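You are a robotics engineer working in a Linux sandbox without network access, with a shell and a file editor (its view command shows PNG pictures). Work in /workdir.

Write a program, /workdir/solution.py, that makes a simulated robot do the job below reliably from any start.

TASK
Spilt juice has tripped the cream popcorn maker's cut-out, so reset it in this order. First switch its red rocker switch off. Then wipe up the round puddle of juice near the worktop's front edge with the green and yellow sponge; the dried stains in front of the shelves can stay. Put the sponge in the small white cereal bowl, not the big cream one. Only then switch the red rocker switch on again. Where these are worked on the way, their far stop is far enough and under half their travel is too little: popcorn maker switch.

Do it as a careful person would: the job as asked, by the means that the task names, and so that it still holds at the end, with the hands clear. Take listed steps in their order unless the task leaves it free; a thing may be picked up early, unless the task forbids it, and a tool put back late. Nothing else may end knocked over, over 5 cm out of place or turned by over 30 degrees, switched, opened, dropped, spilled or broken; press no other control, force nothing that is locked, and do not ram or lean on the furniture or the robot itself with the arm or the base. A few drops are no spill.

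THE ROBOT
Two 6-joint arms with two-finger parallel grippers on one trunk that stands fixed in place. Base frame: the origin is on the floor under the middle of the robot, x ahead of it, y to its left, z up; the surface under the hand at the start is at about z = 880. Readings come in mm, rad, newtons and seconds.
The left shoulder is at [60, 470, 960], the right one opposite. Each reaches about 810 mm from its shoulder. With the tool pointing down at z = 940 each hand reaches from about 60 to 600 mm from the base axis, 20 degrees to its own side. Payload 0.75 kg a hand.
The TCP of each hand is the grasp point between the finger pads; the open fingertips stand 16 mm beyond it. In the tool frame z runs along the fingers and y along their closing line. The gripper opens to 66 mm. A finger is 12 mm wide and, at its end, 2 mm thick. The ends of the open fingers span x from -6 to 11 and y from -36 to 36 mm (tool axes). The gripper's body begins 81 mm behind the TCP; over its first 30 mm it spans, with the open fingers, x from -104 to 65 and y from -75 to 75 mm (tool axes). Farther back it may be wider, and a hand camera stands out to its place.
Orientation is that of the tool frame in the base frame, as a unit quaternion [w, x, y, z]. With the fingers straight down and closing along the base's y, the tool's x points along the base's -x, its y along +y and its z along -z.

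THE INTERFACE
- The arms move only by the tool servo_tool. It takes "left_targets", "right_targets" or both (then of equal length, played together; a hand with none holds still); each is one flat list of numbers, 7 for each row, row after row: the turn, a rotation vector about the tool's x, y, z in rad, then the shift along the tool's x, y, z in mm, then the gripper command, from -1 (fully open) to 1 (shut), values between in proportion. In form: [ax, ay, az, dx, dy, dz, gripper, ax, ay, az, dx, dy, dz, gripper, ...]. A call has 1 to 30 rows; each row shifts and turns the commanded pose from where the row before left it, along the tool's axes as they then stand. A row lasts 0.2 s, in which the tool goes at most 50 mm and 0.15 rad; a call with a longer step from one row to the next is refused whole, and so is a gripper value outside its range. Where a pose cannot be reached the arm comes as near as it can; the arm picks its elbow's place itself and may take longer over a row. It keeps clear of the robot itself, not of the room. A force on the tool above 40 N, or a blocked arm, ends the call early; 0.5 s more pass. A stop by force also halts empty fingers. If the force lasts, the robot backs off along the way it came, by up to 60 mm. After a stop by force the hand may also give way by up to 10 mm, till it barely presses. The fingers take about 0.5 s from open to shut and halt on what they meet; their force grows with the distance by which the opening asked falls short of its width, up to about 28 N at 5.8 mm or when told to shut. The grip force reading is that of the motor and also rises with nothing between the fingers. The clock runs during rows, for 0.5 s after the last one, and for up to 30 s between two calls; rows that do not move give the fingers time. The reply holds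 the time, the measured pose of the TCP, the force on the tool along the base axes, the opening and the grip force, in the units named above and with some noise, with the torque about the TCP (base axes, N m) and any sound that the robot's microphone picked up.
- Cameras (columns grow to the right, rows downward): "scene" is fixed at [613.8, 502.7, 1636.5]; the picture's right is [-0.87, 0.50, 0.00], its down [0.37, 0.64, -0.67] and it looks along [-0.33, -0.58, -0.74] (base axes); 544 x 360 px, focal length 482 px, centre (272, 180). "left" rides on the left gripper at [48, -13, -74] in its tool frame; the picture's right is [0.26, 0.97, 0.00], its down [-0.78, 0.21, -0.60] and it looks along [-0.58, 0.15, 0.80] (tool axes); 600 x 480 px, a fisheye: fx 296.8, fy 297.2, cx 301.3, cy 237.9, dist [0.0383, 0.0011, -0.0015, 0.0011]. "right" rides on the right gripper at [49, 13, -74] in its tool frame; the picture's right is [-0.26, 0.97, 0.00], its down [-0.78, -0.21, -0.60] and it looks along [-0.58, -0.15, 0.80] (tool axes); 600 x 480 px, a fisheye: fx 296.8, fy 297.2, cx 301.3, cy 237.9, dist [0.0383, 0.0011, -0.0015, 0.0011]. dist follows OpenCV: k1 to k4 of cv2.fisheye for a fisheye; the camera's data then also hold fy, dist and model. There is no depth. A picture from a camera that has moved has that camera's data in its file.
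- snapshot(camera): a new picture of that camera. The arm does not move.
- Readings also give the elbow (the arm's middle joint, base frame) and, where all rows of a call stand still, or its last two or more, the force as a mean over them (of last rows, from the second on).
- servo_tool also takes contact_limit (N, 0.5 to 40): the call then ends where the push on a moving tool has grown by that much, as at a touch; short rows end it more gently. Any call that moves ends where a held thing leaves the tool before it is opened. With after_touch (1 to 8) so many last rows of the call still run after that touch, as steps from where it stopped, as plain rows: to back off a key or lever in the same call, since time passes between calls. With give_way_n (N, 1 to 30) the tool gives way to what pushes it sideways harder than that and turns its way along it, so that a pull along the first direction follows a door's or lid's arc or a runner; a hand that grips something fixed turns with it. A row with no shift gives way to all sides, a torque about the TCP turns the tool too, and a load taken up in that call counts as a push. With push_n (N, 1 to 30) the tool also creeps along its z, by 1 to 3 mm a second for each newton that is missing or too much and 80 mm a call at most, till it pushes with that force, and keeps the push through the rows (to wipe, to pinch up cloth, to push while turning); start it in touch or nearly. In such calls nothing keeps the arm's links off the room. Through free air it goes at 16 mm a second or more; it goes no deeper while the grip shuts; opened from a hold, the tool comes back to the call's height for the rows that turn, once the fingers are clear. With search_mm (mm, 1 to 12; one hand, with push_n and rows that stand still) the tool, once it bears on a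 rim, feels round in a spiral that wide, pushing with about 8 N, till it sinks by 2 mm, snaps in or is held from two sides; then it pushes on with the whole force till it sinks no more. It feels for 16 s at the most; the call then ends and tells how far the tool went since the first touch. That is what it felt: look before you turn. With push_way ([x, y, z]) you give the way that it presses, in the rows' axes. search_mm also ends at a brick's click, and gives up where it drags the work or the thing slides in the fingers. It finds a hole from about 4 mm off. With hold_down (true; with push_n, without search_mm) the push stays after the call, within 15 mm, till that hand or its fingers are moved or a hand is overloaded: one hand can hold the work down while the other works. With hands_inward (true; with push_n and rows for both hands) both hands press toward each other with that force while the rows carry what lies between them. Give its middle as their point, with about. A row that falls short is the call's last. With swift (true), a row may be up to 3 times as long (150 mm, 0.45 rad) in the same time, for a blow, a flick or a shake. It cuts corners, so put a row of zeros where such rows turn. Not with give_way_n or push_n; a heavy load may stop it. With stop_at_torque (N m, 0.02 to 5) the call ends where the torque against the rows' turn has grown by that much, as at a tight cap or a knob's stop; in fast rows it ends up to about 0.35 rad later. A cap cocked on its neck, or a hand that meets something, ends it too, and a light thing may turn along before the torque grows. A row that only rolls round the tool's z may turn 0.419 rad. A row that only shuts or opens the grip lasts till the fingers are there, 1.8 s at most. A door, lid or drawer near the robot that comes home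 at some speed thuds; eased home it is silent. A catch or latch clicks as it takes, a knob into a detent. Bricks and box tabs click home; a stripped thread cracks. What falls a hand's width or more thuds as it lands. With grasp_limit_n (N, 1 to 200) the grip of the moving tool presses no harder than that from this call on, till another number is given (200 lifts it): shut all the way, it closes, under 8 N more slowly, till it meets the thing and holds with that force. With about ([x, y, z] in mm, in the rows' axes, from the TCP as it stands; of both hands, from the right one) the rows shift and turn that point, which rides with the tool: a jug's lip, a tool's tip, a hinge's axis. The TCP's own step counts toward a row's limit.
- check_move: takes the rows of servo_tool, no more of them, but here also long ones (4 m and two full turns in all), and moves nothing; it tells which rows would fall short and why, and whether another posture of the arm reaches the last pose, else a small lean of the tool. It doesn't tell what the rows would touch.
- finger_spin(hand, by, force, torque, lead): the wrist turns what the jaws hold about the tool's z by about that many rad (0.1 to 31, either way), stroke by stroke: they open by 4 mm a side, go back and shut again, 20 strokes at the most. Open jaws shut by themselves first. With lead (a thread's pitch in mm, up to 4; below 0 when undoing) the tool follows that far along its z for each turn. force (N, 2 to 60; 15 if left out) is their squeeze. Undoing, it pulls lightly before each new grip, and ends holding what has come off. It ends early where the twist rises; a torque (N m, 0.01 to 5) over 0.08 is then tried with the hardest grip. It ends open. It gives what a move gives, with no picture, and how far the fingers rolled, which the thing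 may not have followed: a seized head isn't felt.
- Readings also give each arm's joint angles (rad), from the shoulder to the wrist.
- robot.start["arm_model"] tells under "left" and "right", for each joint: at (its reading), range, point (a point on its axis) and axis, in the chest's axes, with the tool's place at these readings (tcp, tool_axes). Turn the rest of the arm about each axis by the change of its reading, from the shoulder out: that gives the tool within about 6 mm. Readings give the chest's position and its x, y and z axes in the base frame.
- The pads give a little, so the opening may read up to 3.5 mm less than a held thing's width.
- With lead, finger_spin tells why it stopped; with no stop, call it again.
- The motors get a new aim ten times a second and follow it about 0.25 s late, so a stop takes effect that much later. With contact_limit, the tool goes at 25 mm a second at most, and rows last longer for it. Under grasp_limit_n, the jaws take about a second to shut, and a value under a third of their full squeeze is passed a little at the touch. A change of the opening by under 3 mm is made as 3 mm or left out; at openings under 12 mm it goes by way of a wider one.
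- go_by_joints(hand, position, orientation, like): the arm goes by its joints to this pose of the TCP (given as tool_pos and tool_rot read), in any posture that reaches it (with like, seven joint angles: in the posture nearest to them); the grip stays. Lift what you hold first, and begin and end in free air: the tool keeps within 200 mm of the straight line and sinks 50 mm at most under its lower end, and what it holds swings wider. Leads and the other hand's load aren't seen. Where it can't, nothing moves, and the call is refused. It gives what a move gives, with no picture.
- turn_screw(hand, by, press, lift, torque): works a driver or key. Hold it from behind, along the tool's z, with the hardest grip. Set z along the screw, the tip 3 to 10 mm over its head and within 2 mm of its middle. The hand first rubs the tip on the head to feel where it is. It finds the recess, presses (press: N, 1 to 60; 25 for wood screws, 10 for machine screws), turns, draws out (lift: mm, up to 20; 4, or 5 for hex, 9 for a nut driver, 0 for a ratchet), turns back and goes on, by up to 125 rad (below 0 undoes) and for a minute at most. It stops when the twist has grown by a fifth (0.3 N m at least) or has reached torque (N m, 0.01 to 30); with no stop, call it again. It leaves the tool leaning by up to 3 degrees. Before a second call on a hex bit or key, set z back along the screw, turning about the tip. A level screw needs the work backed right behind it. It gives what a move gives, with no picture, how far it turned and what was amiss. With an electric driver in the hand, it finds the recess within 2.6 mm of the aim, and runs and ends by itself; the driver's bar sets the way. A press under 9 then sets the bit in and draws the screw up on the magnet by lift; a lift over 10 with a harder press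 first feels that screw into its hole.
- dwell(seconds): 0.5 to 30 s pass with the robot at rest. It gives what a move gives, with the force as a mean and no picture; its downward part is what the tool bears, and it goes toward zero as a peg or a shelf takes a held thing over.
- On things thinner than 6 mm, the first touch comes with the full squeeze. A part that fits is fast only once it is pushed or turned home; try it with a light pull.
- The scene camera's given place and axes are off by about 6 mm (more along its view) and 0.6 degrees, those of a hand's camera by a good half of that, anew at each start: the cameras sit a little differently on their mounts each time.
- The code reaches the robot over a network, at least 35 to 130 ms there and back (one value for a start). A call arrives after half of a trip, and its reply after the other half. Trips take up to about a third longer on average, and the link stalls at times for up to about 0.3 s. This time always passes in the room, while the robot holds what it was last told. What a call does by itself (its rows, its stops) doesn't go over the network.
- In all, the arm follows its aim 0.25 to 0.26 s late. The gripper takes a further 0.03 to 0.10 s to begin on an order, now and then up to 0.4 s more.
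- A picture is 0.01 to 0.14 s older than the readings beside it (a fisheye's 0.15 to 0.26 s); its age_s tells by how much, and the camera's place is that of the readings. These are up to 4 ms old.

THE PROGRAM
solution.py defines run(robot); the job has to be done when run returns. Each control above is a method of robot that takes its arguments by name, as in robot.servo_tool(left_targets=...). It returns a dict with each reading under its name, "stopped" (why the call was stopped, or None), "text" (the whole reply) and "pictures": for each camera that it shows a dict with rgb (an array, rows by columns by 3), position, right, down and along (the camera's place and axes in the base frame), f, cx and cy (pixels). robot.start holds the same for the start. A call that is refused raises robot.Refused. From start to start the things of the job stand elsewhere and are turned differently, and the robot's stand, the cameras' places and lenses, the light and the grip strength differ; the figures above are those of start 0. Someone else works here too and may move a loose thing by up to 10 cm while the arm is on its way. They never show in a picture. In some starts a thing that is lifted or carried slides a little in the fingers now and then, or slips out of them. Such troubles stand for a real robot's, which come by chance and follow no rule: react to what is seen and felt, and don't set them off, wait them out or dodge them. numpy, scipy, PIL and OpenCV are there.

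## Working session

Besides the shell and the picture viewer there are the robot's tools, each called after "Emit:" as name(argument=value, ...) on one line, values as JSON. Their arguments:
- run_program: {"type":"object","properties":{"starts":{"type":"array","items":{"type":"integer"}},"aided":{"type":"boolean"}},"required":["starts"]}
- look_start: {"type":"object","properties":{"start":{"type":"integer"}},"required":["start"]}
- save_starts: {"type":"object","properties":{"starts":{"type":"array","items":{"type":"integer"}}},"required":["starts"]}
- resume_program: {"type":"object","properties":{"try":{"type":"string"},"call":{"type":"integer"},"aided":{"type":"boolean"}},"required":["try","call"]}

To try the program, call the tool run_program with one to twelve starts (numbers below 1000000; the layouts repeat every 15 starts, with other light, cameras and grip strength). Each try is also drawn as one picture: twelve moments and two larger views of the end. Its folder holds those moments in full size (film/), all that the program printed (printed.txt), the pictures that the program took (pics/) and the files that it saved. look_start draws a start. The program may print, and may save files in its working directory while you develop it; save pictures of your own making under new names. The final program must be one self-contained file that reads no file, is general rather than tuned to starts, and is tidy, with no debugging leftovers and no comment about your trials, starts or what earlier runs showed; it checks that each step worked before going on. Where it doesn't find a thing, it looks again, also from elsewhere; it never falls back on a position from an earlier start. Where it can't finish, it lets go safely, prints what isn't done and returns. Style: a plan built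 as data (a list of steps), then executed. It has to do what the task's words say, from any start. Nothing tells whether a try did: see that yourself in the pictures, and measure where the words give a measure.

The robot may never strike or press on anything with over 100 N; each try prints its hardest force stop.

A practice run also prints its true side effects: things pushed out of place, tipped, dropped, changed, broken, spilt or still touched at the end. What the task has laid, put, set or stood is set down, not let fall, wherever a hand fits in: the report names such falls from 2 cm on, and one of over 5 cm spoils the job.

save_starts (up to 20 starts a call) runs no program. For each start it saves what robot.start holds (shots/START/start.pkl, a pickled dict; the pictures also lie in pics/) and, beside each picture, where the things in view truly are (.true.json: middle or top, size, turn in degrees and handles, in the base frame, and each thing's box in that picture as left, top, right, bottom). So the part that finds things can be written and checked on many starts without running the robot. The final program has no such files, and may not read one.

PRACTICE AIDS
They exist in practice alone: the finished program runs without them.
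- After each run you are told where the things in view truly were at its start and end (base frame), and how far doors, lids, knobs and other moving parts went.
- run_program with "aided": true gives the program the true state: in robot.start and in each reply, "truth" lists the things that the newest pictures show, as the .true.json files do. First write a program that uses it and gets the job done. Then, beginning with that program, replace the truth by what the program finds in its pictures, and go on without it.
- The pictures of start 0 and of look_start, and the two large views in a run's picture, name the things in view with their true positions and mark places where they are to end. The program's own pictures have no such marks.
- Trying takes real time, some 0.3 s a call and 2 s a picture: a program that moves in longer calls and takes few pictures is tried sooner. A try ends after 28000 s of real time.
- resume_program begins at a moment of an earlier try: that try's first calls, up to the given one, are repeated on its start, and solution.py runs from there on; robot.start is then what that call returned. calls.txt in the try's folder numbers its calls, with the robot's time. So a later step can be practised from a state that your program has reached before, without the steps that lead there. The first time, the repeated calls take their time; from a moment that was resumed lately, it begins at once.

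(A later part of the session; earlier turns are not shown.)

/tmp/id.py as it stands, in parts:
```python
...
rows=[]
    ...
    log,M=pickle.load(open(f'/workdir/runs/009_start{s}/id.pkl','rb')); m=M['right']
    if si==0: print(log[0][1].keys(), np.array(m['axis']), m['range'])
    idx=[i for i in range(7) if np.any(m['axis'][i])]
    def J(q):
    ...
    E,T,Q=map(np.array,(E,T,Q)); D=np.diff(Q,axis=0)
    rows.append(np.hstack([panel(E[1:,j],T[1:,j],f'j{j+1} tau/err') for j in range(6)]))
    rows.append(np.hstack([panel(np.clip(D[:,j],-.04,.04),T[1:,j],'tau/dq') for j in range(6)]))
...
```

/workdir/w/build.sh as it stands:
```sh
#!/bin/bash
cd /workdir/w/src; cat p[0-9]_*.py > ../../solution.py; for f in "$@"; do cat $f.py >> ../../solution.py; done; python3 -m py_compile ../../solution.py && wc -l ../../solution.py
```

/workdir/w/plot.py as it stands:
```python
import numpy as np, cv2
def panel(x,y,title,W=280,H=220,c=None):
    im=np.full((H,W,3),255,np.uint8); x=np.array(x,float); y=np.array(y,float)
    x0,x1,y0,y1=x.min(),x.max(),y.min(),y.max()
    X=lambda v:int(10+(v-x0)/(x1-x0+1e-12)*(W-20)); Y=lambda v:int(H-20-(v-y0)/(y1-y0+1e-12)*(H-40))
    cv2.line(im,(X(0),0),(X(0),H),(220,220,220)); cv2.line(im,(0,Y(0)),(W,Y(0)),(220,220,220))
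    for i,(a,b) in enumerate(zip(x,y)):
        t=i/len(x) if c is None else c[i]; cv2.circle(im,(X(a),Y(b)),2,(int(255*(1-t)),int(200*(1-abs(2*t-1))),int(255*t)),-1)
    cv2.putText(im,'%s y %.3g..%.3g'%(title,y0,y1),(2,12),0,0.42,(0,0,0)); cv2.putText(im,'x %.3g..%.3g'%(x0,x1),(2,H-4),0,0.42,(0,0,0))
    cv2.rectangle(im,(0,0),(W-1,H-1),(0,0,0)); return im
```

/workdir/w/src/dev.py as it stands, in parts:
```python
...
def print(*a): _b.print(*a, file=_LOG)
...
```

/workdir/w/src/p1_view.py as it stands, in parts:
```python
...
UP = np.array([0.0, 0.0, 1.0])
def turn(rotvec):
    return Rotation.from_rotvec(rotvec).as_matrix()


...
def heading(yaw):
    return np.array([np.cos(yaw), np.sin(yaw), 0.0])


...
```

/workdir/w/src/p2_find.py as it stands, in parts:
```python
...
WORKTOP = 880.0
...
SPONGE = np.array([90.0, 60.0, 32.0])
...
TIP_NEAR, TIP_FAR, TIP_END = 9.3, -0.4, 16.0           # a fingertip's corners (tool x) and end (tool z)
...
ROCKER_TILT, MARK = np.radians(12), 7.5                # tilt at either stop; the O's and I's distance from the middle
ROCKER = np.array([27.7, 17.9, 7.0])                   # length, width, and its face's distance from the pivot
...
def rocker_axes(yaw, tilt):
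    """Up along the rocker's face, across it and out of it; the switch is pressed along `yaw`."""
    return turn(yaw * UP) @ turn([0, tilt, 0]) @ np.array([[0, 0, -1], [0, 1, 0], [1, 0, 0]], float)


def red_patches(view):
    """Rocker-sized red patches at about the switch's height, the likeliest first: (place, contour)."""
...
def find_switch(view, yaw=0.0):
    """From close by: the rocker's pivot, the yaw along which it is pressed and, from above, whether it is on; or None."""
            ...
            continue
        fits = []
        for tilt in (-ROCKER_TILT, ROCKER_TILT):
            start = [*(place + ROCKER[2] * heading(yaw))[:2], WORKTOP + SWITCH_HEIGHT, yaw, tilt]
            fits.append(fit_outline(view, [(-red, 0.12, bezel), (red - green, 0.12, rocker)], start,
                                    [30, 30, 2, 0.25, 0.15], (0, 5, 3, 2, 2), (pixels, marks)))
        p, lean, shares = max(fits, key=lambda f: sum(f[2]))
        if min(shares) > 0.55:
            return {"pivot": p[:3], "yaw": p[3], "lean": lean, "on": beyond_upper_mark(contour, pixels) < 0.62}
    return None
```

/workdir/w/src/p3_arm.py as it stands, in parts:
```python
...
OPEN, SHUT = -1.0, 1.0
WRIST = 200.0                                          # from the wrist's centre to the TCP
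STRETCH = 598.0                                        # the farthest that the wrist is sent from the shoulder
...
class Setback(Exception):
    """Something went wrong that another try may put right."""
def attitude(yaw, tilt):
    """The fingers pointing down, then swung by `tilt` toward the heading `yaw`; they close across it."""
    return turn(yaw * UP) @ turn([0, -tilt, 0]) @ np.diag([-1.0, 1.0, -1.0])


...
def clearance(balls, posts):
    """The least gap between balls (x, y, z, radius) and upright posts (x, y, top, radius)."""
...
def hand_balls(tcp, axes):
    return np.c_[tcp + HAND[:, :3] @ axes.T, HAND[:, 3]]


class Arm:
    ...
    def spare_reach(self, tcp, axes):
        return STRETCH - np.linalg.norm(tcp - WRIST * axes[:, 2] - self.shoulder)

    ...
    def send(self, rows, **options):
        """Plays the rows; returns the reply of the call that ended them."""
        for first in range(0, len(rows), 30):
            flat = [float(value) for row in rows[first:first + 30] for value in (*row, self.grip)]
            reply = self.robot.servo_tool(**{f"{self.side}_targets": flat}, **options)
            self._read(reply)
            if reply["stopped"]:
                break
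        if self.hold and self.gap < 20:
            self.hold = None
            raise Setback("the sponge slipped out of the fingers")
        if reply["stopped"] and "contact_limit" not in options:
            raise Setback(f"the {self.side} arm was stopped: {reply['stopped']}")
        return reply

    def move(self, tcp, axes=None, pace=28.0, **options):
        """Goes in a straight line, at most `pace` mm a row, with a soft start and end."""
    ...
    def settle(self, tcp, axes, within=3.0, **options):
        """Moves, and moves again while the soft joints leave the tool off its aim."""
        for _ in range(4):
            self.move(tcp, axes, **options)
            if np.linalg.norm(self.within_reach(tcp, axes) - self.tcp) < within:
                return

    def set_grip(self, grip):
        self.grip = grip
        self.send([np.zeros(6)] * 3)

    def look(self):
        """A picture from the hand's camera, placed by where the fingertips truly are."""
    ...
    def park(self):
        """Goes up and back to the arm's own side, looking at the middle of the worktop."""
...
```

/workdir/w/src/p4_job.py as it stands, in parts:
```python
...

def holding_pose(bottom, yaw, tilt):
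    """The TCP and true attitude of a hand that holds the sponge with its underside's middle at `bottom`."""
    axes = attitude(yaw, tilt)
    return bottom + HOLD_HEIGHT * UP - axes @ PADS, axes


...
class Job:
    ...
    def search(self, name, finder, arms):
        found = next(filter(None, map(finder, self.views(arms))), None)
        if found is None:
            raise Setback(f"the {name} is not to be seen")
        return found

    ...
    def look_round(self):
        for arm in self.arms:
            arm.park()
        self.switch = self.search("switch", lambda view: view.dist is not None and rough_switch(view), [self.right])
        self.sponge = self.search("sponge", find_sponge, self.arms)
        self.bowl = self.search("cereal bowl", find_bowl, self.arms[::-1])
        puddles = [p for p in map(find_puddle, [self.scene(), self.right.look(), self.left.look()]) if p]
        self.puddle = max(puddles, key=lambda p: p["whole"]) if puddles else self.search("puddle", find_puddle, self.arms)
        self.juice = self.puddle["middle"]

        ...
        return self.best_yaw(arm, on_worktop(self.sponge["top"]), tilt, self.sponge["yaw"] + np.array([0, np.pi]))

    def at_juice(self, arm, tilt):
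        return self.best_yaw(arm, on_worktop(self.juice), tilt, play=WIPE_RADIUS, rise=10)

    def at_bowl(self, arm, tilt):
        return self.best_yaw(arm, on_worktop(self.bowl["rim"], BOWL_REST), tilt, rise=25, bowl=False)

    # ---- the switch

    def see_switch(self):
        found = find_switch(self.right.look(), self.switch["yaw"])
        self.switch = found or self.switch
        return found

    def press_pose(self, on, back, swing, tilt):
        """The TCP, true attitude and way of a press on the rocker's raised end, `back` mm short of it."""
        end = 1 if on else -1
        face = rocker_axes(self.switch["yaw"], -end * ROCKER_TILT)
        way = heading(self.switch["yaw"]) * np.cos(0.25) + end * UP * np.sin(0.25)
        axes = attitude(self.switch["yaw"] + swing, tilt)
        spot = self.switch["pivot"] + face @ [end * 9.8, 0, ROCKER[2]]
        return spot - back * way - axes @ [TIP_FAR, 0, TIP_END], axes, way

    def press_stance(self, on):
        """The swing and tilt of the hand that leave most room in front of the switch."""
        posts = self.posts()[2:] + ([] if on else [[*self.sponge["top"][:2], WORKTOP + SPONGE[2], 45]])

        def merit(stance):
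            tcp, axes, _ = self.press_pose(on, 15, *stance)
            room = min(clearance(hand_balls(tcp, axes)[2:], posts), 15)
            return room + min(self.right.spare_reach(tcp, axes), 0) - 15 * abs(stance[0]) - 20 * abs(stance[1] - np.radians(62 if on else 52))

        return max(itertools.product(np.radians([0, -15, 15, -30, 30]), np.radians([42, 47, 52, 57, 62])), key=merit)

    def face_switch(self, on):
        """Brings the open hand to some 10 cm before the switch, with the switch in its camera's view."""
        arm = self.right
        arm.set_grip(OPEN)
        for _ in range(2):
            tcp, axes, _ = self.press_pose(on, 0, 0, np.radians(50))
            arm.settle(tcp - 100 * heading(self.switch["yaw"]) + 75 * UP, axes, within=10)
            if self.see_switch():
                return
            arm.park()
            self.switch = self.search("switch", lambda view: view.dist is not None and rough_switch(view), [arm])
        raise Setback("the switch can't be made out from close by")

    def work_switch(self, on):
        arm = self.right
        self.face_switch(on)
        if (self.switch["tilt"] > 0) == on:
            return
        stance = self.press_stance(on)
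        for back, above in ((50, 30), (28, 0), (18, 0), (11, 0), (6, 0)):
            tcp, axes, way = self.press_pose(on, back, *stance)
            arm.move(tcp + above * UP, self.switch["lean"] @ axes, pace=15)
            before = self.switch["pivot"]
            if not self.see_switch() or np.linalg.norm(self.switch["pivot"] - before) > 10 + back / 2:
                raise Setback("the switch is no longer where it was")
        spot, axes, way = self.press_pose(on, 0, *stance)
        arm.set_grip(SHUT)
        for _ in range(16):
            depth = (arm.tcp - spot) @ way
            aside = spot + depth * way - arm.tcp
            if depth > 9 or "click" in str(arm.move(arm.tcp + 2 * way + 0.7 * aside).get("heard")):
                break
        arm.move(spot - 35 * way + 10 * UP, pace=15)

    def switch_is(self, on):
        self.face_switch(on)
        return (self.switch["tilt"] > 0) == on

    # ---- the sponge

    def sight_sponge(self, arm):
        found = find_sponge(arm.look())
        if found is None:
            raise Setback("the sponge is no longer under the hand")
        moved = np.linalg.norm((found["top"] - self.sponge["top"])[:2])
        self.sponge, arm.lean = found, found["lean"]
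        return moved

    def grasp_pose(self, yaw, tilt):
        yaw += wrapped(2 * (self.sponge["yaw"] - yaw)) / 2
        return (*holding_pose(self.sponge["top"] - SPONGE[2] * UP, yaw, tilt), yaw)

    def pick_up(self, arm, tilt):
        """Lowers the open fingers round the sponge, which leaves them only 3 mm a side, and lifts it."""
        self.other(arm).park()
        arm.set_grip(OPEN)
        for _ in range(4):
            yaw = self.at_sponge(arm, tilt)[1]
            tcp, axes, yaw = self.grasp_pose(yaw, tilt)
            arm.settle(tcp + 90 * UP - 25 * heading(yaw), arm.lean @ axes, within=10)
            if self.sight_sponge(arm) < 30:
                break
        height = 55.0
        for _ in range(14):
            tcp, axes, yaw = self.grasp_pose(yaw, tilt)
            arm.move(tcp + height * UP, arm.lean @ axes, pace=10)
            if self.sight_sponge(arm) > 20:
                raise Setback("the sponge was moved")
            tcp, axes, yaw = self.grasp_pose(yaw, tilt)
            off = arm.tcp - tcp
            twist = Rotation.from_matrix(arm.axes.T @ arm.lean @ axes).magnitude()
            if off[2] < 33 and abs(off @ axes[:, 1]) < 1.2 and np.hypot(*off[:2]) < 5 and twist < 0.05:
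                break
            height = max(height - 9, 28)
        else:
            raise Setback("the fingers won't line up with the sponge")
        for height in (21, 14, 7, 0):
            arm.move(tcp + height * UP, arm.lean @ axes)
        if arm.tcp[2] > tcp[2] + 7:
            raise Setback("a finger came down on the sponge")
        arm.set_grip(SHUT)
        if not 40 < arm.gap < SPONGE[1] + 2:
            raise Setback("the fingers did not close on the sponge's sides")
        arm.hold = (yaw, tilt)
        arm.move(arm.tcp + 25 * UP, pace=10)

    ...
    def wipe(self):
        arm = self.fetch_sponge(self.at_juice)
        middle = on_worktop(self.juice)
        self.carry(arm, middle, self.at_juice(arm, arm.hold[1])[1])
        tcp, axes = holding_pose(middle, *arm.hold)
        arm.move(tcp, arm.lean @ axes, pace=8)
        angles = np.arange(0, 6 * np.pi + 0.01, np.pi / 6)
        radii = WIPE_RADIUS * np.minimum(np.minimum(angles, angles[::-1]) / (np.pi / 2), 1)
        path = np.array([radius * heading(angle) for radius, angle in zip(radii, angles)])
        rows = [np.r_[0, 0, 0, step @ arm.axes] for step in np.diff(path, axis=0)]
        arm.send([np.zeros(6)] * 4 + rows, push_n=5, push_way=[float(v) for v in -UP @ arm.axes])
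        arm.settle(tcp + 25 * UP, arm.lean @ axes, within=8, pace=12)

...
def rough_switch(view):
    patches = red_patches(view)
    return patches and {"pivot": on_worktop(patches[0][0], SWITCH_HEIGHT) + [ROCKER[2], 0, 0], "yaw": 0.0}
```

```bash
cd /workdir/w; sed -i 's/pixels) < 0.62}/pixels) < 0.69}/' src/p2_find.py; python3 - <<'E'
p='src/p3_arm.py'; s=open(p).read()
s=s.replace('''    def set_grip(self, grip):
        self.grip = grip
        self.send([np.zeros(6)] * 3)
''','''    def run_up(self, tcp, axes, way, length=30.0):
        """Backs off and comes in along `way`, so that the joints' friction always ends up on the same side."""
        twist = Rotation.from_matrix(self.axes.T @ axes).as_rotvec() / 2
        back = (tcp - length * way - self.tcp) / 2
        self.send([[*twist, *(back @ self.axes)], [*twist, *(back @ self.axes @ turn(twist))], STILL,
                   *[[0, 0, 0, *(length / 4 * way @ axes)]] * 4])

    def set_grip(self, grip):
        self.grip = grip
        self.send([STILL] * 3, grasp_limit_n=GRIP_FORCE)
''')
s=s.replace('''WRIST = 200.0 ''','''STILL = np.zeros(6)
GRIP_FORCE = 12.0
WRIST = 200.0 ''')
open(p,'w').write(s)

p='src/p4_job.py'; s=open(p).read()
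a=s.index('    # ---- the switch'); b=s.index('    # ---- the sponge')
s=s[:a]+'''    # ---- the switch

    def see_switch(self):
        found = find_switch(self.right.look(), self.switch["yaw"])
        self.switch = found or self.switch
        return found

    def follow_switch(self):
        before = self.switch["pivot"]
        if not (self.see_switch() or self.see_switch()) or np.linalg.norm(self.switch["pivot"] - before) > 20:
            raise Setback("the switch is no longer where it was")

    def press_pose(self, on, back, swing, tilt):
        """The TCP, true attitude and way of a press on the rocker's raised end, `back` mm short of it."""
        press, yaw = PRESSES[on], self.switch["yaw"]
        face = rocker_axes(yaw, -np.sign(press.aim) * ROCKER_TILT)
        way = heading(yaw - VEER) * np.cos(press.climb) + UP * np.sin(press.climb)
        axes = attitude(yaw + swing, tilt)
        spot = self.switch["pivot"] + face @ [press.aim, -1.5, ROCKER[2]]
        return spot - back * way - axes @ [TIP_FAR, 0, TIP_END], axes, way

    def press_stance(self, on):
        """The swing and tilt of the hand, as near to the best ones as room and reach allow."""
        best = PRESSES[on].tilt
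        posts = self.posts()[2:] + ([] if on else [[*self.sponge["top"][:2], WORKTOP + SPONGE[2], 45]])

        def merit(stance):
            poses = [self.press_pose(on, back, *stance)[:2] for back in (-10, 45)]
            room = min(12, *(clearance(hand_balls(*pose)[2:], posts) for pose in poses))
            return room + 2 * min(self.right.spare_reach(*poses[0]), 0) - 15 * abs(stance[0]) - 40 * abs(stance[1] - best)

        return max(itertools.product(np.radians([0, -10, 10, -20, 20, -30, 30]), best + np.radians([0, -5, 5])), key=merit)

    def switch_is(self, on):
        """Looks at the rocker from some 10 cm before and above it."""
        arm = self.right
        arm.set_grip(OPEN)
        for _ in range(3):
            yaw, pivot = self.switch["yaw"], self.switch["pivot"]
            arm.settle(pivot - 120 * heading(yaw) + 75 * UP, attitude(yaw, np.radians(50)), within=10)
            if not self.see_switch():
                arm.park()
                self.switch = self.search("switch", rough_switch, [arm])
            elif np.linalg.norm(self.switch["pivot"] - pivot) < 25:
                return self.switch["on"] == on
        raise Setback("the switch can't be made out from close by")

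    def work_switch(self, on):
        """Lines the fingertips up with the rocker's raised end and taps it; a slow push would tip the light maker."""
        if self.switch_is(on):
            return
        arm, stance = self.right, self.press_stance(on)
        for back, above in ((55, 25), (35, 0)):
            tcp, axes, _ = self.press_pose(on, back, *stance)
            arm.move(tcp + above * UP, self.switch["lean"] @ axes, pace=15)
            self.follow_switch()
        for attempt in range(12):
            tcp, axes, way = self.press_pose(on, 17, *stance)
            arm.run_up(tcp, self.switch["lean"] @ axes, way)
            self.follow_switch()
            ahead = self.press_pose(on, 0, *stance)[0] - arm.tcp
            if np.linalg.norm(np.cross(ahead, way)) < 1.5 + 0.1 * attempt:
                break
        else:
            raise Setback("the fingers won't line up with the switch")
        arm.set_grip(SHUT)
        stroke = np.r_[0, 0, 0, way @ arm.axes]
        arm.send([(ahead @ way + PRESSES[on].depth) * stroke, STILL, STILL, *[-15 * stroke] * 4])

'''+s[b:]
s=s.replace('''self.search("switch", lambda view: view.dist is not None and rough_switch(view), [self.right])''','''self.search("switch", rough_switch, [self.right])''')
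s=s.replace('''    patches = red_patches(view)
''','''    patches = view.dist is not None and red_patches(view)
''')
s=s.replace('''

def holding_pose(''','''VEER = np.radians(10)                                  # a pressing right hand gives way to the left

Press = namedtuple("Press", "aim climb tilt depth")    # up the rocker's face; slope of the way; of the hand; past the touch
PRESSES = {False: Press(-14.5, np.radians(-15), np.radians(50), 11.0), True: Press(13.0, np.radians(8), np.radians(72), 12.0)}


def holding_pose(''')
a=s.index('        height = 55.0\n'); b=s.index('        arm.hold = (yaw, tilt)\n        arm.move(arm.tcp + 25')
s=s[:a]+'''        tcp, axes, yaw = self.grasp_pose(yaw, tilt)
        arm.move(tcp + 55 * UP, arm.lean @ axes, pace=12)
        self.follow_sponge(arm)
        for attempt in range(12):
            tcp, axes, yaw = self.grasp_pose(yaw, tilt)
            arm.run_up(tcp + 31 * UP, arm.lean @ axes, -UP)
            self.follow_sponge(arm)
            tcp, axes, yaw = self.grasp_pose(yaw, tilt)
            off = arm.tcp - tcp
            twist = Rotation.from_matrix(arm.axes.T @ arm.lean @ axes).magnitude()
            if abs(off @ axes[:, 1]) < 1.0 + 0.1 * attempt and np.hypot(*off[:2]) < 5 and twist < 0.05:
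                break
        else:
            raise Setback("the fingers won't line up with the sponge")
        arm.move(arm.tcp - off[2] * UP, pace=8)
        if arm.tcp[2] > tcp[2] + 8:
            raise Setback("a finger came down on the sponge")
        arm.set_grip(SHUT)
        if arm.gap < LEAST_GAP:
            raise Setback("the fingers did not close on the sponge's sides")
'''+s[b:]
s=s.replace('''    def grasp_pose(''','''    def follow_sponge(self, arm):
        if self.sight_sponge(arm) > 20:
            raise Setback("the sponge was moved")

    def grasp_pose(''')
s=s.replace('[np.zeros(6)] * 4','[STILL] * 4')
open(p,'w').write(s)
p='src/p3_arm.py'; s=open(p).read()
s=s.replace("self.gap < 20:","self.gap < LEAST_GAP:").replace("GRIP_FORCE = 12.0\n","GRIP_FORCE = 12.0\nLEAST_GAP = 10.0                                       # fingers that shut further hold nothing\n")
open(p,'w').write(s)
E
./build.sh dev
```

```text
1036 ../../solution.py
```

Emit:
run_program(starts=[0], aided=true)

```text
start 0: the program ran to its end; ended at 299 s after 242 calls; force stops 0; side effects: none; picture: runs/011_start0/film.png
truly, at the start (base frame, mm): popcorn maker switch middle [572.0, -110.0, 932.0], turned to 12.0 degrees (shut -12.0, open 12.0); sponge middle [431.0, -191.0, 896.0]; cereal bowl middle [465.0, 167.0, 914.0], turned -119.0 degrees; dispenser knob middle [418.0, -406.0, 1031.0], turned to -0.0 degrees (shut 0.0, open 360.0); dispenser lid middle [470.0, -420.0, 1259.0], turned -105.0 degrees; cereal dispenser middle [480.0, -423.0, 1060.0], turned -105.0 degrees; popcorn maker hood middle [650.0, -69.0, 1117.0], turned 180.0 degrees; jar lid middle [550.0, 320.0, 972.0], turned -80.0 degrees; popcorn maker middle [648.0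, -110.0, 971.0], turned 180.0 degrees; popping corn jar middle [550.0, 320.0, 927.0], turned -80.0 degrees
truly, at the end (base frame, mm): popcorn maker switch middle [572.0, -110.0, 931.0], turned to -12.0 degrees (shut -12.0, open 12.0); sponge middle [460.0, 160.0, 922.0]; cereal bowl middle [466.0, 166.0, 914.0], turned -119.0 degrees; dispenser knob middle [418.0, -406.0, 1031.0], turned to -0.0 degrees (shut 0.0, open 360.0); cereal dispenser middle [480.0, -423.0, 1060.0], turned -105.0 degrees; jar lid middle [550.0, 320.0, 972.0], turned -80.0 degrees; popping corn jar middle [550.0, 320.0, 927.0], turned -80.0 degrees; popcorn maker hood middle [651.0, -69.0, 1117.0], turned 180.0 degrees; popcorn maker middle [649.0, -110.0, 971.0], turned 180.0 degrees
truly, parts that move: popcorn maker switch turns from -12 (shut) to 12 (open) degrees: 12 at the start, -12 to 12 on the way, -12 at the end; dispenser knob turns from 0 (shut) to 360 (open) degrees: -0 at the start, -0 to -0 on the way, -0 at the end; dial turns from 0 (shut) to 355 (open) degrees: 0 at the start, 0 to 0 on the way, 0 at the end
```

```bash
cd /workdir; awk '/switch the popcorn maker off: done/{f=1} f' runs/011_start0/log.txt | sed -E 's/ +/ /g; s/\{.grasp_limit_n.: 12.0\}/G/' | cut -c1-135 | head -120
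```

```text
switch the popcorn maker off: done
 v013 scene find_sponge top=[ 432.9 -192. 912.3] yaw=23.8 lean=[-0. 0.] share=0.59 | true [431.0, -191.0, 896.0] 
 > pick_up 34s right 5
 mv 36 l 1 [ 289.8 240. 1119.7] F [ 7.2 -9.8 7.2] gap 66.0 
 mv 37 r 3 [ 456. -116. 1014.6] F [ 8.7 10.6 -1.6] gap 65.9 G 
 mv 40 r 9 [ 410.7 -202.3 1009.2] F [-12.3 -8.6 -4.9] gap 65.9 
 mv 41 r 1 [ 413.3 -201.8 996.9] F [-12.9 -9. -4.9] gap 65.9 
 v014 hand find_sponge top=[ 431.4 -187.8 918.8] yaw=28.0 lean=[-4.4 1.1] share=0.95 | true [431.0, -191.0, 896.0] 
 mv 44 r 5 [ 437.6 -187.4 970.1] F [-13.8 -12. -4.3] gap 65.9 
 v015 hand find_sponge top=[ 431.3 -190.3 916.7] yaw=28.0 lean=[-4.1 0.6] share=0.98 | true [431.0, -191.0, 896.0] 
 mv 48 r 7 [ 435.6 -185.5 946.7] F [2.6 0.7 5.8] gap 65.9 
 v016 hand find_sponge top=[ 430.8 -190.6 915.2] yaw=28.2 lean=[-4. 0.4] share=0.96 | true [431.0, -191.0, 896.0] 
 mv 51 r 7 [ 433.3 -188.5 935.6] F [8.1 6.9 3.2] gap 65.9 
 v017 hand find_sponge top=[ 430.1 -190.8 915.1] yaw=28.4 lean=[-3.8 0.4] share=0.95 | true [431.0, -191.0, 896.0] 
 mv 55 r 5 [ 434.3 -189. 919.2] F [0.5 1.3 6.6] gap 66.0 
wipe up the puddle: a finger came down on the sponge
 > recover 55s
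 mv 56 r 3 [ 434. -189.3 918.1] F [ 0.6 -0.7 6.6] gap 66.0 G 
 mv 58 r 5 [ 436. -189.3 1008.1] F [-0.1 0.5 -8.4] gap 65.9 
 mv 60 r 8 [ 288.5 -241.4 1129.9] F [7.7 6.8 8.2] gap 65.9 
 mv 61 l 3 [ 289.4 241.1 1120.7] F [ 3.2 -3.8 1.3] gap 66.0 G 
 mv 62 l 1 [ 289.4 242.2 1120.6] F [ -3.3 5.5 -10.1] gap 66.0 
 v018 scene find_sponge top=[ 432.5 -189.7 913.5] yaw=20.9 lean=[-0.1 0. ] share=1.0 | true [430.0, -192.0, 896.0] 
 > pick_up 62s right 5
 mv 63 l 1 [ 289.3 242.3 1121. ] F [-4.5 6.7 -8.8] gap 66.0 
 mv 64 r 3 [ 288.1 -242. 1129.2] F [7.4 7.1 5.4] gap 65.9 G 
 mv 67 r 8 [ 409.1 -197.3 1005.9] F [-12.7 -10.5 -5.4] gap 65.9 
 v019 hand find_sponge top=[ 431.3 -186.9 919.6] yaw=25.3 lean=[-4.9 1. ] share=1.0 | true [430.0, -192.0, 896.0] 
 mv 70 r 5 [ 433.1 -185.2 968.8] F [-13. -9.4 -2.2] gap 65.9 
 v020 hand find_sponge top=[ 431. -189.7 916.4] yaw=25.5 lean=[-4.7 0.5] share=1.0 | true [430.0, -192.0, 896.0] 
 mv 74 r 7 [ 437.2 -187. 946.4] F [1.1 2.7 6. ] gap 65.9 
 v021 hand find_sponge top=[ 429.9 -191.9 915.4] yaw=25.9 lean=[-3.7 0.3] share=0.97 | true [430.0, -192.0, 896.0] 
 mv 78 r 7 [ 434.9 -189.9 937.1] F [5. 5. 4.5] gap 65.9 
 v022 hand find_sponge top=[ 429.8 -191.9 915.1] yaw=25.9 lean=[-3.7 0.5] share=0.97 | true [430.0, -192.0, 896.0] 
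 mv 81 r 5 [ 435.7 -189.7 915.6] F [1. 1.2 6.1] gap 65.9 
 mv 85 r 3 [ 436.2 -189.9 914.7] F [0.1 0.5 5.5] gap 30.5 G 
 mv 87 r 4 [ 432.7 -192.5 922.2] F [ 1. 0.9 -5.2] gap 23.9 
 > carry 87s right [370.4 -29.2 880. ] 55
 mv 89 r 10 [376.4 -25.8 942. ] F [-12.9 -19.2 -4.5] gap 8.3 
wipe up the puddle: the sponge slipped out of the fingers
 > recover 89s
 mv 91 r 3 [376.5 -25. 942. ] F [-5. -8.2 -0.6] gap 66.0 G 
 mv 92 r 5 [ 376.4 -24.1 1029. ] F [-15.1 -23.3 -10.2] gap 66.0 
 mv 95 r 10 [ 290.2 -238.8 1116.7] F [6.4 8.8 8.4] gap 66.0 
 mv 96 l 3 [ 290.2 240.5 1123.6] F [-0.7 0.7 0.7] gap 66.0 G 
 mv 97 l 1 [ 289.8 240.2 1123.6] F [-0.5 2. 2.5] gap 66.0 
 v023 scene find_sponge top=[395.9 -34.5 913.8] yaw=20.1 lean=[-0.1 0. ] share=1.0 | true [395.0, -37.0, 896.0] 
 > pick_up 97s right 5
 mv 99 l 1 [ 290. 240.1 1120.2] F [-0.3 -1.7 6.6] gap 66.0 
 mv 100 r 3 [ 290.1 -239.8 1116.5] F [5.3 7.4 4.3] gap 66.0 G 
 mv 102 r 10 [ 378.8 -46.5 1008.8] F [-13.7 -21.3 -8.7] gap 66.0 
 mv 103 r 1 [377.1 -41. 999.2] F [-13.1 -20.8 -6.3] gap 66.0 
 v024 hand find_sponge top=[394.9 -31.6 918.5] yaw=24.0 lean=[-4.6 0.7] share=1.0 | true [395.0, -37.0, 896.0] 
 mv 107 r 5 [396.2 -28.8 969.3] F [-4.4 -2.7 2.4] gap 66.0 
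 v025 hand find_sponge top=[394.5 -34.4 915.9] yaw=24.1 lean=[-4.3 0.3] share=1.0 | true [395.0, -37.0, 896.0] 
 mv 111 r 7 [397.2 -32.9 922. ] F [19.2 25.1 3.3] gap 66.0 
 v026 hand find_sponge top=[393. -37. 913.7] yaw=24.5 lean=[-2.6 -0.2] share=0.85 | true [395.0, -37.0, 896.0] 
 mv 114 r 7 [396.3 -34.4 939.3] F [17.1 24.7 3.3] gap 66.0 
 v027 hand find_sponge top=[393.7 -36.1 914.7] yaw=24.4 lean=[-3.6 0.1] share=1.0 | true [395.0, -37.0, 896.0] 
 mv 118 r 5 [398.4 -34.7 918.8] F [12.6 17.3 4.6] gap 66.0 
wipe up the puddle: a finger came down on the sponge
 > recover 118s
 mv 119 r 3 [398.4 -34.8 918.8] F [11.4 15.8 3.9] gap 66.0 G 
 mv 121 r 5 [ 392.5 -41.1 1037.5] F [-13. -18. -9.6] gap 66.0 
 mv 123 r 10 [ 291.6 -237.8 1117. ] F [ 6.3 10.3 6.6] gap 66.0 
 mv 124 l 3 [ 290.3 240.6 1116. ] F [-2.4 0.8 0.1] gap 66.0 G 
 mv 125 l 1 [ 290.4 240.4 1116.3] F [-5.1 7.4 -9.7] gap 66.0 
 v028 scene find_sponge top=[396.2 -34.9 913.7] yaw=19.3 lean=[-0.1 0. ] share=1.0 | true [395.0, -37.0, 896.0] 
 > pick_up 125s right 5
 mv 127 l 1 [ 290.2 239.6 1117.4] F [ -3.8 4.9 -10.1] gap 66.0 
 mv 128 r 3 [ 290.8 -238.9 1116.6] F [4.5 7.5 3.6] gap 66.0 G 
 mv 131 r 10 [ 377. -47.6 1007.9] F [-14.6 -20.8 -8.8] gap 66.0 
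 mv 132 r 1 [377.7 -40.9 999.7] F [-15.1 -22.4 -8.8] gap 66.0 
 v029 hand find_sponge top=[395.4 -32.1 918.4] yaw=23.2 lean=[-4.4 0.7] share=1.0 | true [395.0, -37.0, 896.0] 
 mv 135 r 5 [397.2 -27.3 968.7] F [-19. -24.2 -8. ] gap 66.0 
 v030 hand find_sponge top=[395. -34.5 915.6] yaw=23.2 lean=[-4.3 0.2] share=1.0 | true [395.0, -37.0, 896.0] 
 mv 139 r 7 [400.2 -33.4 923.1] F [17.8 26. 4.5] gap 66.0 
 v031 hand find_sponge top=[393.4 -37.1 913.5] yaw=23.8 lean=[-2.6 -0.2] share=0.9 | true [395.0, -37.0, 896.0] 
 mv 143 r 7 [396.8 -35.8 939.8] F [17.2 23.2 4.5] gap 66.0 
 v032 hand find_sponge top=[393.8 -36.3 914.5] yaw=23.9 lean=[-3.6 0.1] share=1.0 | true [395.0, -37.0, 896.0] 
 mv 146 r 5 [397.3 -35.3 916.6] F [10.9 16.3 3. ] gap 66.0 
 mv 150 r 3 [397.1 -35.2 917.3] F [11.6 15.9 4.3] gap 28.3 G 
 mv 153 r 4 [396.9 -35.8 937.1] F [-1.8 -0.7 -1.3] gap 0.0 stopped in row 4 (right hand): the held thing left the tool; the commanded p
wipe up the puddle: the sponge slipped out of the fingers
 > recover 153s
 mv 154 r 3 [396.6 -35.6 937.1] F [-0.9 -2. -1.4] gap 65.8 G 
 mv 156 r 5 [ 391.7 -41.4 1034.8] F [-17. -23.3 -10.9] gap 65.8 
 mv 159 r 10 [ 292.6 -239.6 1115.8] F [ 7.8 10.4 5.6] gap 65.8 
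 mv 160 l 3 [ 290.9 239. 1121.7] F [ 0.2 -0.3 0.8] gap 66.0 G 
 mv 161 l 1 [ 290.9 239. 1121.6] F [ 2. -2.6 1.9] gap 66.0 
 v033 scene find_sponge top=[391.4 -4.9 913.6] yaw=172.2 lean=[-0. 0.] share=1.0 | true [390.0, -7.0, 896.0] 
 > pick_up 161s left 20
 mv 162 r 1 [ 289.9 -241.6 1118.8] F [7.6 5.9 4.3] gap 65.8 
 mv 164 l 3 [ 290.8 239.2 1121.1] F [ 2.4 -2.4 2.5] gap 66.0 G 
 mv 166 l 12 [371.8 1. 999. ] F [-12.2 24.6 -8.2] gap 66.0 
 v034 hand find_sponge top=[390.2 -4.4 917.1] yaw=172.8 lean=[-0.4 4.7] share=1.0 | true [390.0, -7.0, 896.0] 
 mv 170 l 5 [389.6 -5.3 969.2] F [-13.8 23.9 -5.4] gap 66.0 
 v035 hand find_sponge top=[389.1 -5.2 915.7] yaw=172.8 lean=[-0.1 4.3] share=0.95 | true [390.0, -7.0, 896.0] 
 mv 174 l 7 [393.2 -7.2 942.2] F [ 6.8 -10.9 6.2] gap 66.0 
 v036 hand find_sponge top=[388.2 -4.4 914.6] yaw=173.0 lean=[-0.3 3.6] share=0.97 | true [390.0, -7.0, 896.0] 
 mv 178 l 7 [392.2 -4.4 929.2] F [ 13. -23.4 3.3] gap 66.0 
 v037 hand find_sponge top=[387.4 -3.9 913.8] yaw=173.3 lean=[-0.7 3.3] share=0.88 | true [390.0, -7.0, 896.0] 
 mv 181 l 4 [394. -5.6 919.8] F [ 7.8 -12.2 3.9] gap 66.0 
wipe up the puddle: a finger came down on the sponge
 > recover 181s
 mv 182 r 3 [ 288.9 -241.9 1120.5] F [ 0.2 1.5 -3.2] gap 65.8 G 
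 mv 183 r 1 [ 288.8 -241.6 1122. ] F [-4.9 -4. -8.8] gap 65.8 
 mv 184 l 3 [393.8 -5.7 919.7] F [ 0.4 -0.9 2.3] gap 66.0 G 
 mv 186 l 5 [ 388.7 1.9 1029.3] F [-14.2 24. -11.7] gap 66.0 
 mv 189 l 11 [ 292.2 234.8 1118.4] F [ 8.2 -11.3 7.1] gap 66.0 
 v038 scene find_sponge top=[389.5 -14.8 913.5] yaw=168.7 lean=[-0. 0.] share=1.0 | true [388.0, -16.0, 896.0] 
 > pick_up 189s left 20
 mv 190 r 1 [ 288.9 -241.2 1123.6] F [-1.3 -4.3 -0.5] gap 65.8 
 mv 192 l 3 [ 291.4 235.6 1118. ] F [ 7.9 -10.3 5.3] gap 66.0 G 
 mv 195 l 12 [ 367.7 -5.5 1005.3] F [-13. 25.9 -10.3] gap 66.0 
 v039 hand find_sponge top=[388.5 -13.8 918.6] yaw=169.1 lean=[-0.5 4.9] share=1.0 | true [388.0, -16.0, 896.0] 
 mv 198 l 5 [390.1 -14.5 970. ] F [-15.5 27.7 -8.1] gap 66.0 
 v040 hand find_sponge top=[387.3 -14.4 916.2] yaw=169.2 lean=[-0.1 4.2] share=0.92 | true [388.0, -16.0, 896.0] 
 mv 202 l 7 [391.3 -15.1 941.1] F [ 6.9 -12.1 6. ] gap 66.0 
 v041 hand find_sponge top=[386.2 -13.7 914.4] yaw=169.5 lean=[-0.2 3.6] share=0.97 | true [388.0, -16.0, 896.0] 
```

View /workdir/runs/011_start0/film.png

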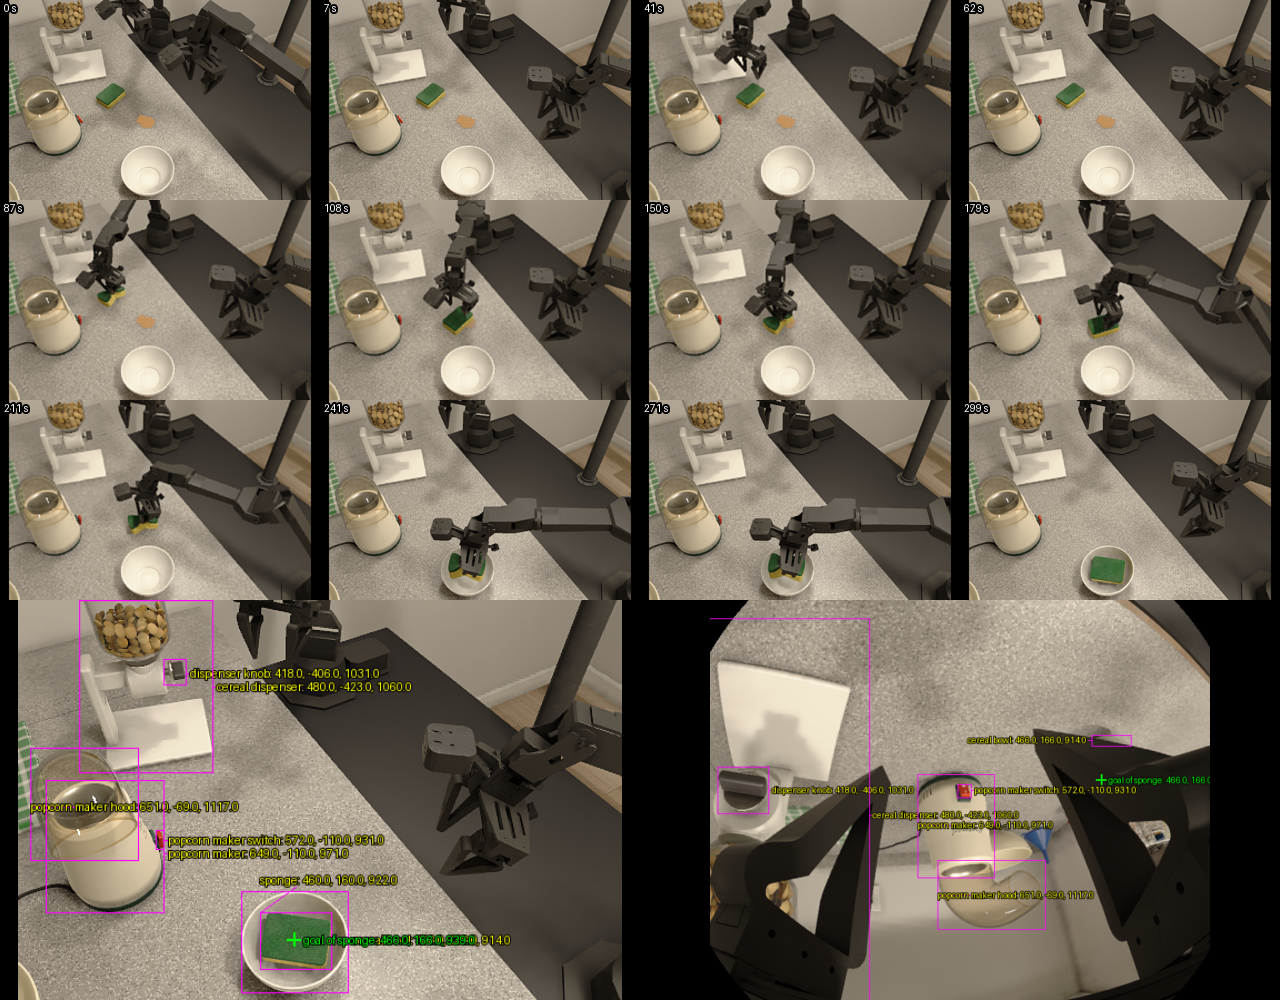

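```bash
cd /workdir; cat > w/lg.sh <<'E'
#!/bin/bash
# lg.sh RUN FROM TO : log between robot times
awk -v a=$2 -v b=$3 '$1=="mv"{t=$2} t>=a && t<=b' /workdir/runs/$1/log.txt | sed -E 's/ +/ /g; s/\[ /[/g; s/\{.grasp_limit_n.: [0-9.]+\}/G/; s/\.0,/,/g; s/\.0\]/]/g; s/ (hand|scene) find_/ \1 /' | cut -c1-${4:-135}
E
chmod +x w/lg.sh; w/lg.sh 011_start0 203 300 170
```

```text
 mv 206 l 5 [391.1 -14.6 914.6] F [6.1 -8.3 5.5] gap 66.0 
 mv 209 l 3 [391.3 -14.4 912.5] F [5.1 -7.3 6.8] gap 34.0 G 
 mv 211 l 4 [389.9 -13.6 928.9] F [-12.5 20.4 -5.7] gap 29.0 
 > carry 211s left [370.4 -29.2 880. ] -58
 mv 213 l 9 [374.7 -30.4 921.1] F [-0.3 1.5 -4.1] gap 25.4 
 mv 214 l 1 [372.4 -31.7 922.6] F [12. -14.1 -3.4] gap 25.4 
 mv 215 l 1 [370.2 -31.7 927.5] F [7.1 -8.8 -5.3] gap 24.4 
 mv 217 l 4 [370.7 -33.2 919.6] F [13.5 -20.5 6.3] gap 24.8 
 mv 223 l 30 [378.5 -27.4 908.2] F [11.2 -24.4 14.4] gap 25.8 {'push_n': 5} 
 mv 226 l 10 [367.6 -45.8 908.2] F [11.6 -24.2 15.6] gap 25.9 {'push_n': 5} 
 mv 227 l 4 [372. -23.6 919.4] F [-13.3 16.2 -2. ] gap 24.8 
 mv 229 l 3 [375.8 -26.4 927.4] F [-14.1 21.8 -5.4] gap 24.4 
 mv 230 l 1 [371.3 -30.3 928.6] F [-7. 12. -3.2] gap 23.9 
 > carry 230s left [340.4 120.8 880. ] -58
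 mv 232 l 6 [370. -31.6 986.1] F [-6.6 10.8 -10.4] gap 23.9 
 mv 234 l 9 [340.2 115. 997.6] F [12.3 -14.6 3.3] gap 23.9 
wipe up the puddle: done
 v044 scene bowl rim=[464.9 171.3 948.4] share=0.99 | true [465, 167, 914] 
 > carry 236s left [464.9 171.3 948.4] -36
 mv 238 l 8 [463. 173.8 1008.1] F [-16.4 11.1 -4.9] gap 23.9 
 mv 239 l 1 [469.5 171.1 995.3] F [-16. 11.1 -7.1] gap 23.9 
 v045 hand bowl None | true [465, 167, 914] 
 v046 scene bowl None | true [465, 167, 914] 
 v047 hand bowl None | true [465, 167, 914] 
put the sponge in the cereal bowl: the cereal bowl is not to be seen
 > recover 242s
 mv 244 r 3 [289.7 -239.7 1122.3] F [-0.5 -0.9 0. ] gap 65.8 G 
 mv 244 r 1 [289.9 -239.9 1122.3] F [0.9 -0.8 2.4] gap 65.8 
 v048 scene bowl None | true [465, 167, 914] 
 v049 hand bowl None | true [465, 167, 914] 
 v050 hand bowl None | true [465, 167, 914] 
put the sponge in the cereal bowl: the cereal bowl is not to be seen
 > recover 247s
 mv 249 r 3 [289.7 -240. 1121.7] F [-0.5 -2.3 1. ] gap 65.8 G 
 mv 250 r 1 [288.9 -239.5 1120.4] F [-4.4 -3.7 -2.8] gap 65.8 
 v051 scene bowl None | true [465, 167, 914] 
 v052 hand bowl None | true [465, 167, 914] 
 v053 hand bowl None | true [465, 167, 914] 
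put the sponge in the cereal bowl: the cereal bowl is not to be seen
 > recover 253s
 mv 254 r 3 [289.1 -239.5 1120.3] F [-3.2 -2.5 -3.3] gap 65.8 G 
 mv 255 r 1 [290.1 -239.7 1120.6] F [-2.5 -2. 2.6] gap 65.8 
 v054 scene bowl None | true [465, 167, 914] 
 v055 hand bowl None | true [465, 167, 914] 
 v056 hand bowl None | true [465, 167, 914] 
put the sponge in the cereal bowl: the cereal bowl is not to be seen
 > recover 258s
 mv 260 r 3 [290.4 -239.5 1120.1] F [-3.4 -1.6 1.8] gap 65.8 G 
 mv 260 r 1 [290.5 -239.9 1119.7] F [0.8 2.6 7.1] gap 65.8 
 v057 scene bowl None | true [465, 167, 914] 
 v058 hand bowl None | true [465, 167, 914] 
 v059 hand bowl None | true [465, 167, 914] 
put the sponge in the cereal bowl: the cereal bowl is not to be seen
 > recover 263s
 mv 265 r 3 [290.6 -240. 1118.9] F [-0.3 1. 4.5] gap 65.8 G 
 mv 266 r 1 [290.8 -240.2 1118.9] F [-0.1 -3.1 -3.1] gap 65.8 
 v060 scene bowl None | true [465, 167, 914] 
 v061 hand bowl None | true [465, 167, 914] 
 v062 hand bowl None | true [465, 167, 914] 
put the sponge in the cereal bowl: the cereal bowl is not to be seen
 > recover 269s
 mv 270 r 3 [290.7 -240.1 1119.1] F [0.1 -1.5 -2.5] gap 65.8 G 
 mv 271 r 1 [290.7 -240. 1119.1] F [-1. -1.1 -0.4] gap 65.8 
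 v063 scene bowl None | true [465, 167, 914] 
 v064 hand bowl None | true [465, 167, 914] 
 v065 hand bowl None | true [465, 167, 914] 
put the sponge in the cereal bowl: the cereal bowl is not to be seen
 > recover 274s
 mv 276 r 3 [290.6 -239.7 1119.2] F [0.4 -0.5 0.6] gap 65.8 G 
 mv 277 r 1 [290.5 -239.7 1119.3] F [0.3 -1.9 -3.3] gap 65.8 
 v066 scene bowl None | true [465, 167, 914] 
 v067 hand bowl None | true [465, 167, 914] 
 v068 hand bowl None | true [465, 167, 914] 
put the sponge in the cereal bowl: the cereal bowl is not to be seen
Not done: put the sponge in the cereal bowl; switch the popcorn maker on
 mv 281 r 3 [290.4 -239.5 1119.6] F [-0.5 0. -1.8] gap 65.8 G 
 mv 282 r 1 [290.2 -239.4 1119.6] F [0.7 -1.3 -2.6] gap 65.8 
 > set_down 282s left [470.4 170. 880. ]
 mv 284 l 8 [476.4 165. 933.3] F [1.8 -2.7 9.4] gap 24.0 
 mv 286 l 3 [474.5 166.5 925.9] F [3.1 -3. 11.4] gap 24.2 
 mv 288 l 7 [475.7 166.5 920.8] F [-4.8 4.3 0.6] gap 24.7 {'contact_limit': 6} stopped in row 7 (left hand): the force on the tool changed by as much as was asked; the co
 mv 289 l 6 [475.8 166.3 921.5] F [-5.8 2.3 1. ] gap 24.6 {'contact_limit': 6} stopped in row 4 (left hand): the force on the tool changed by as much as was asked; the co
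 mv 290 l 6 [476. 165.9 922.8] F [-7. 5. 1.1] gap 24.5 {'contact_limit': 6} stopped in row 3 (left hand): the force on the tool changed by as much as was asked; the comma
 mv 292 l 3 [475.7 166.2 923. ] F [-8.9 5.9 -2.4] gap 66.0 G 
 mv 294 l 7 [473.9 167.7 949.2] F [-0.8 1.6 -10.1] gap 66.0 
 mv 295 l 3 [473.9 167.4 951.6] F [0.5 -0.1 -7.7] gap 66.0 G 
 mv 296 l 4 [473. 167.2 1028.5] F [-0.2 -0.2 -8.7] gap 66.0 
 mv 299 l 9 [289.7 237.8 1128.4] F [9.6 -9.5 7. ] gap 66.0 
```

```bash
cd /workdir/w; python3 - <<'E'
s=open('/tmp/id.py').read()
s=s.replace("    if si==0: print(log[0][1].keys(), np.array(m['axis']), m['range'])\n","")
s=s[:s.index("    rows.append(")]+"""    rows.append(np.hstack([panel(np.clip(D[:,j],-.03,.03),E[1:,j],f'j{j+1} err/dq') for j in range(6)]))
    rows.append(np.hstack([panel(np.arange(len(E)),E[:,j],f'err/t',c=np.r_[0,np.clip(.5+D[:,j]/.006,0,1)]) for j in range(6)]))
cv2.imwrite('/tmp/a.png',np.vstack(rows))
"""
open('/tmp/id2.py','w').write(s)
E
python3 /tmp/id2.py
```

```text
(no output)
```

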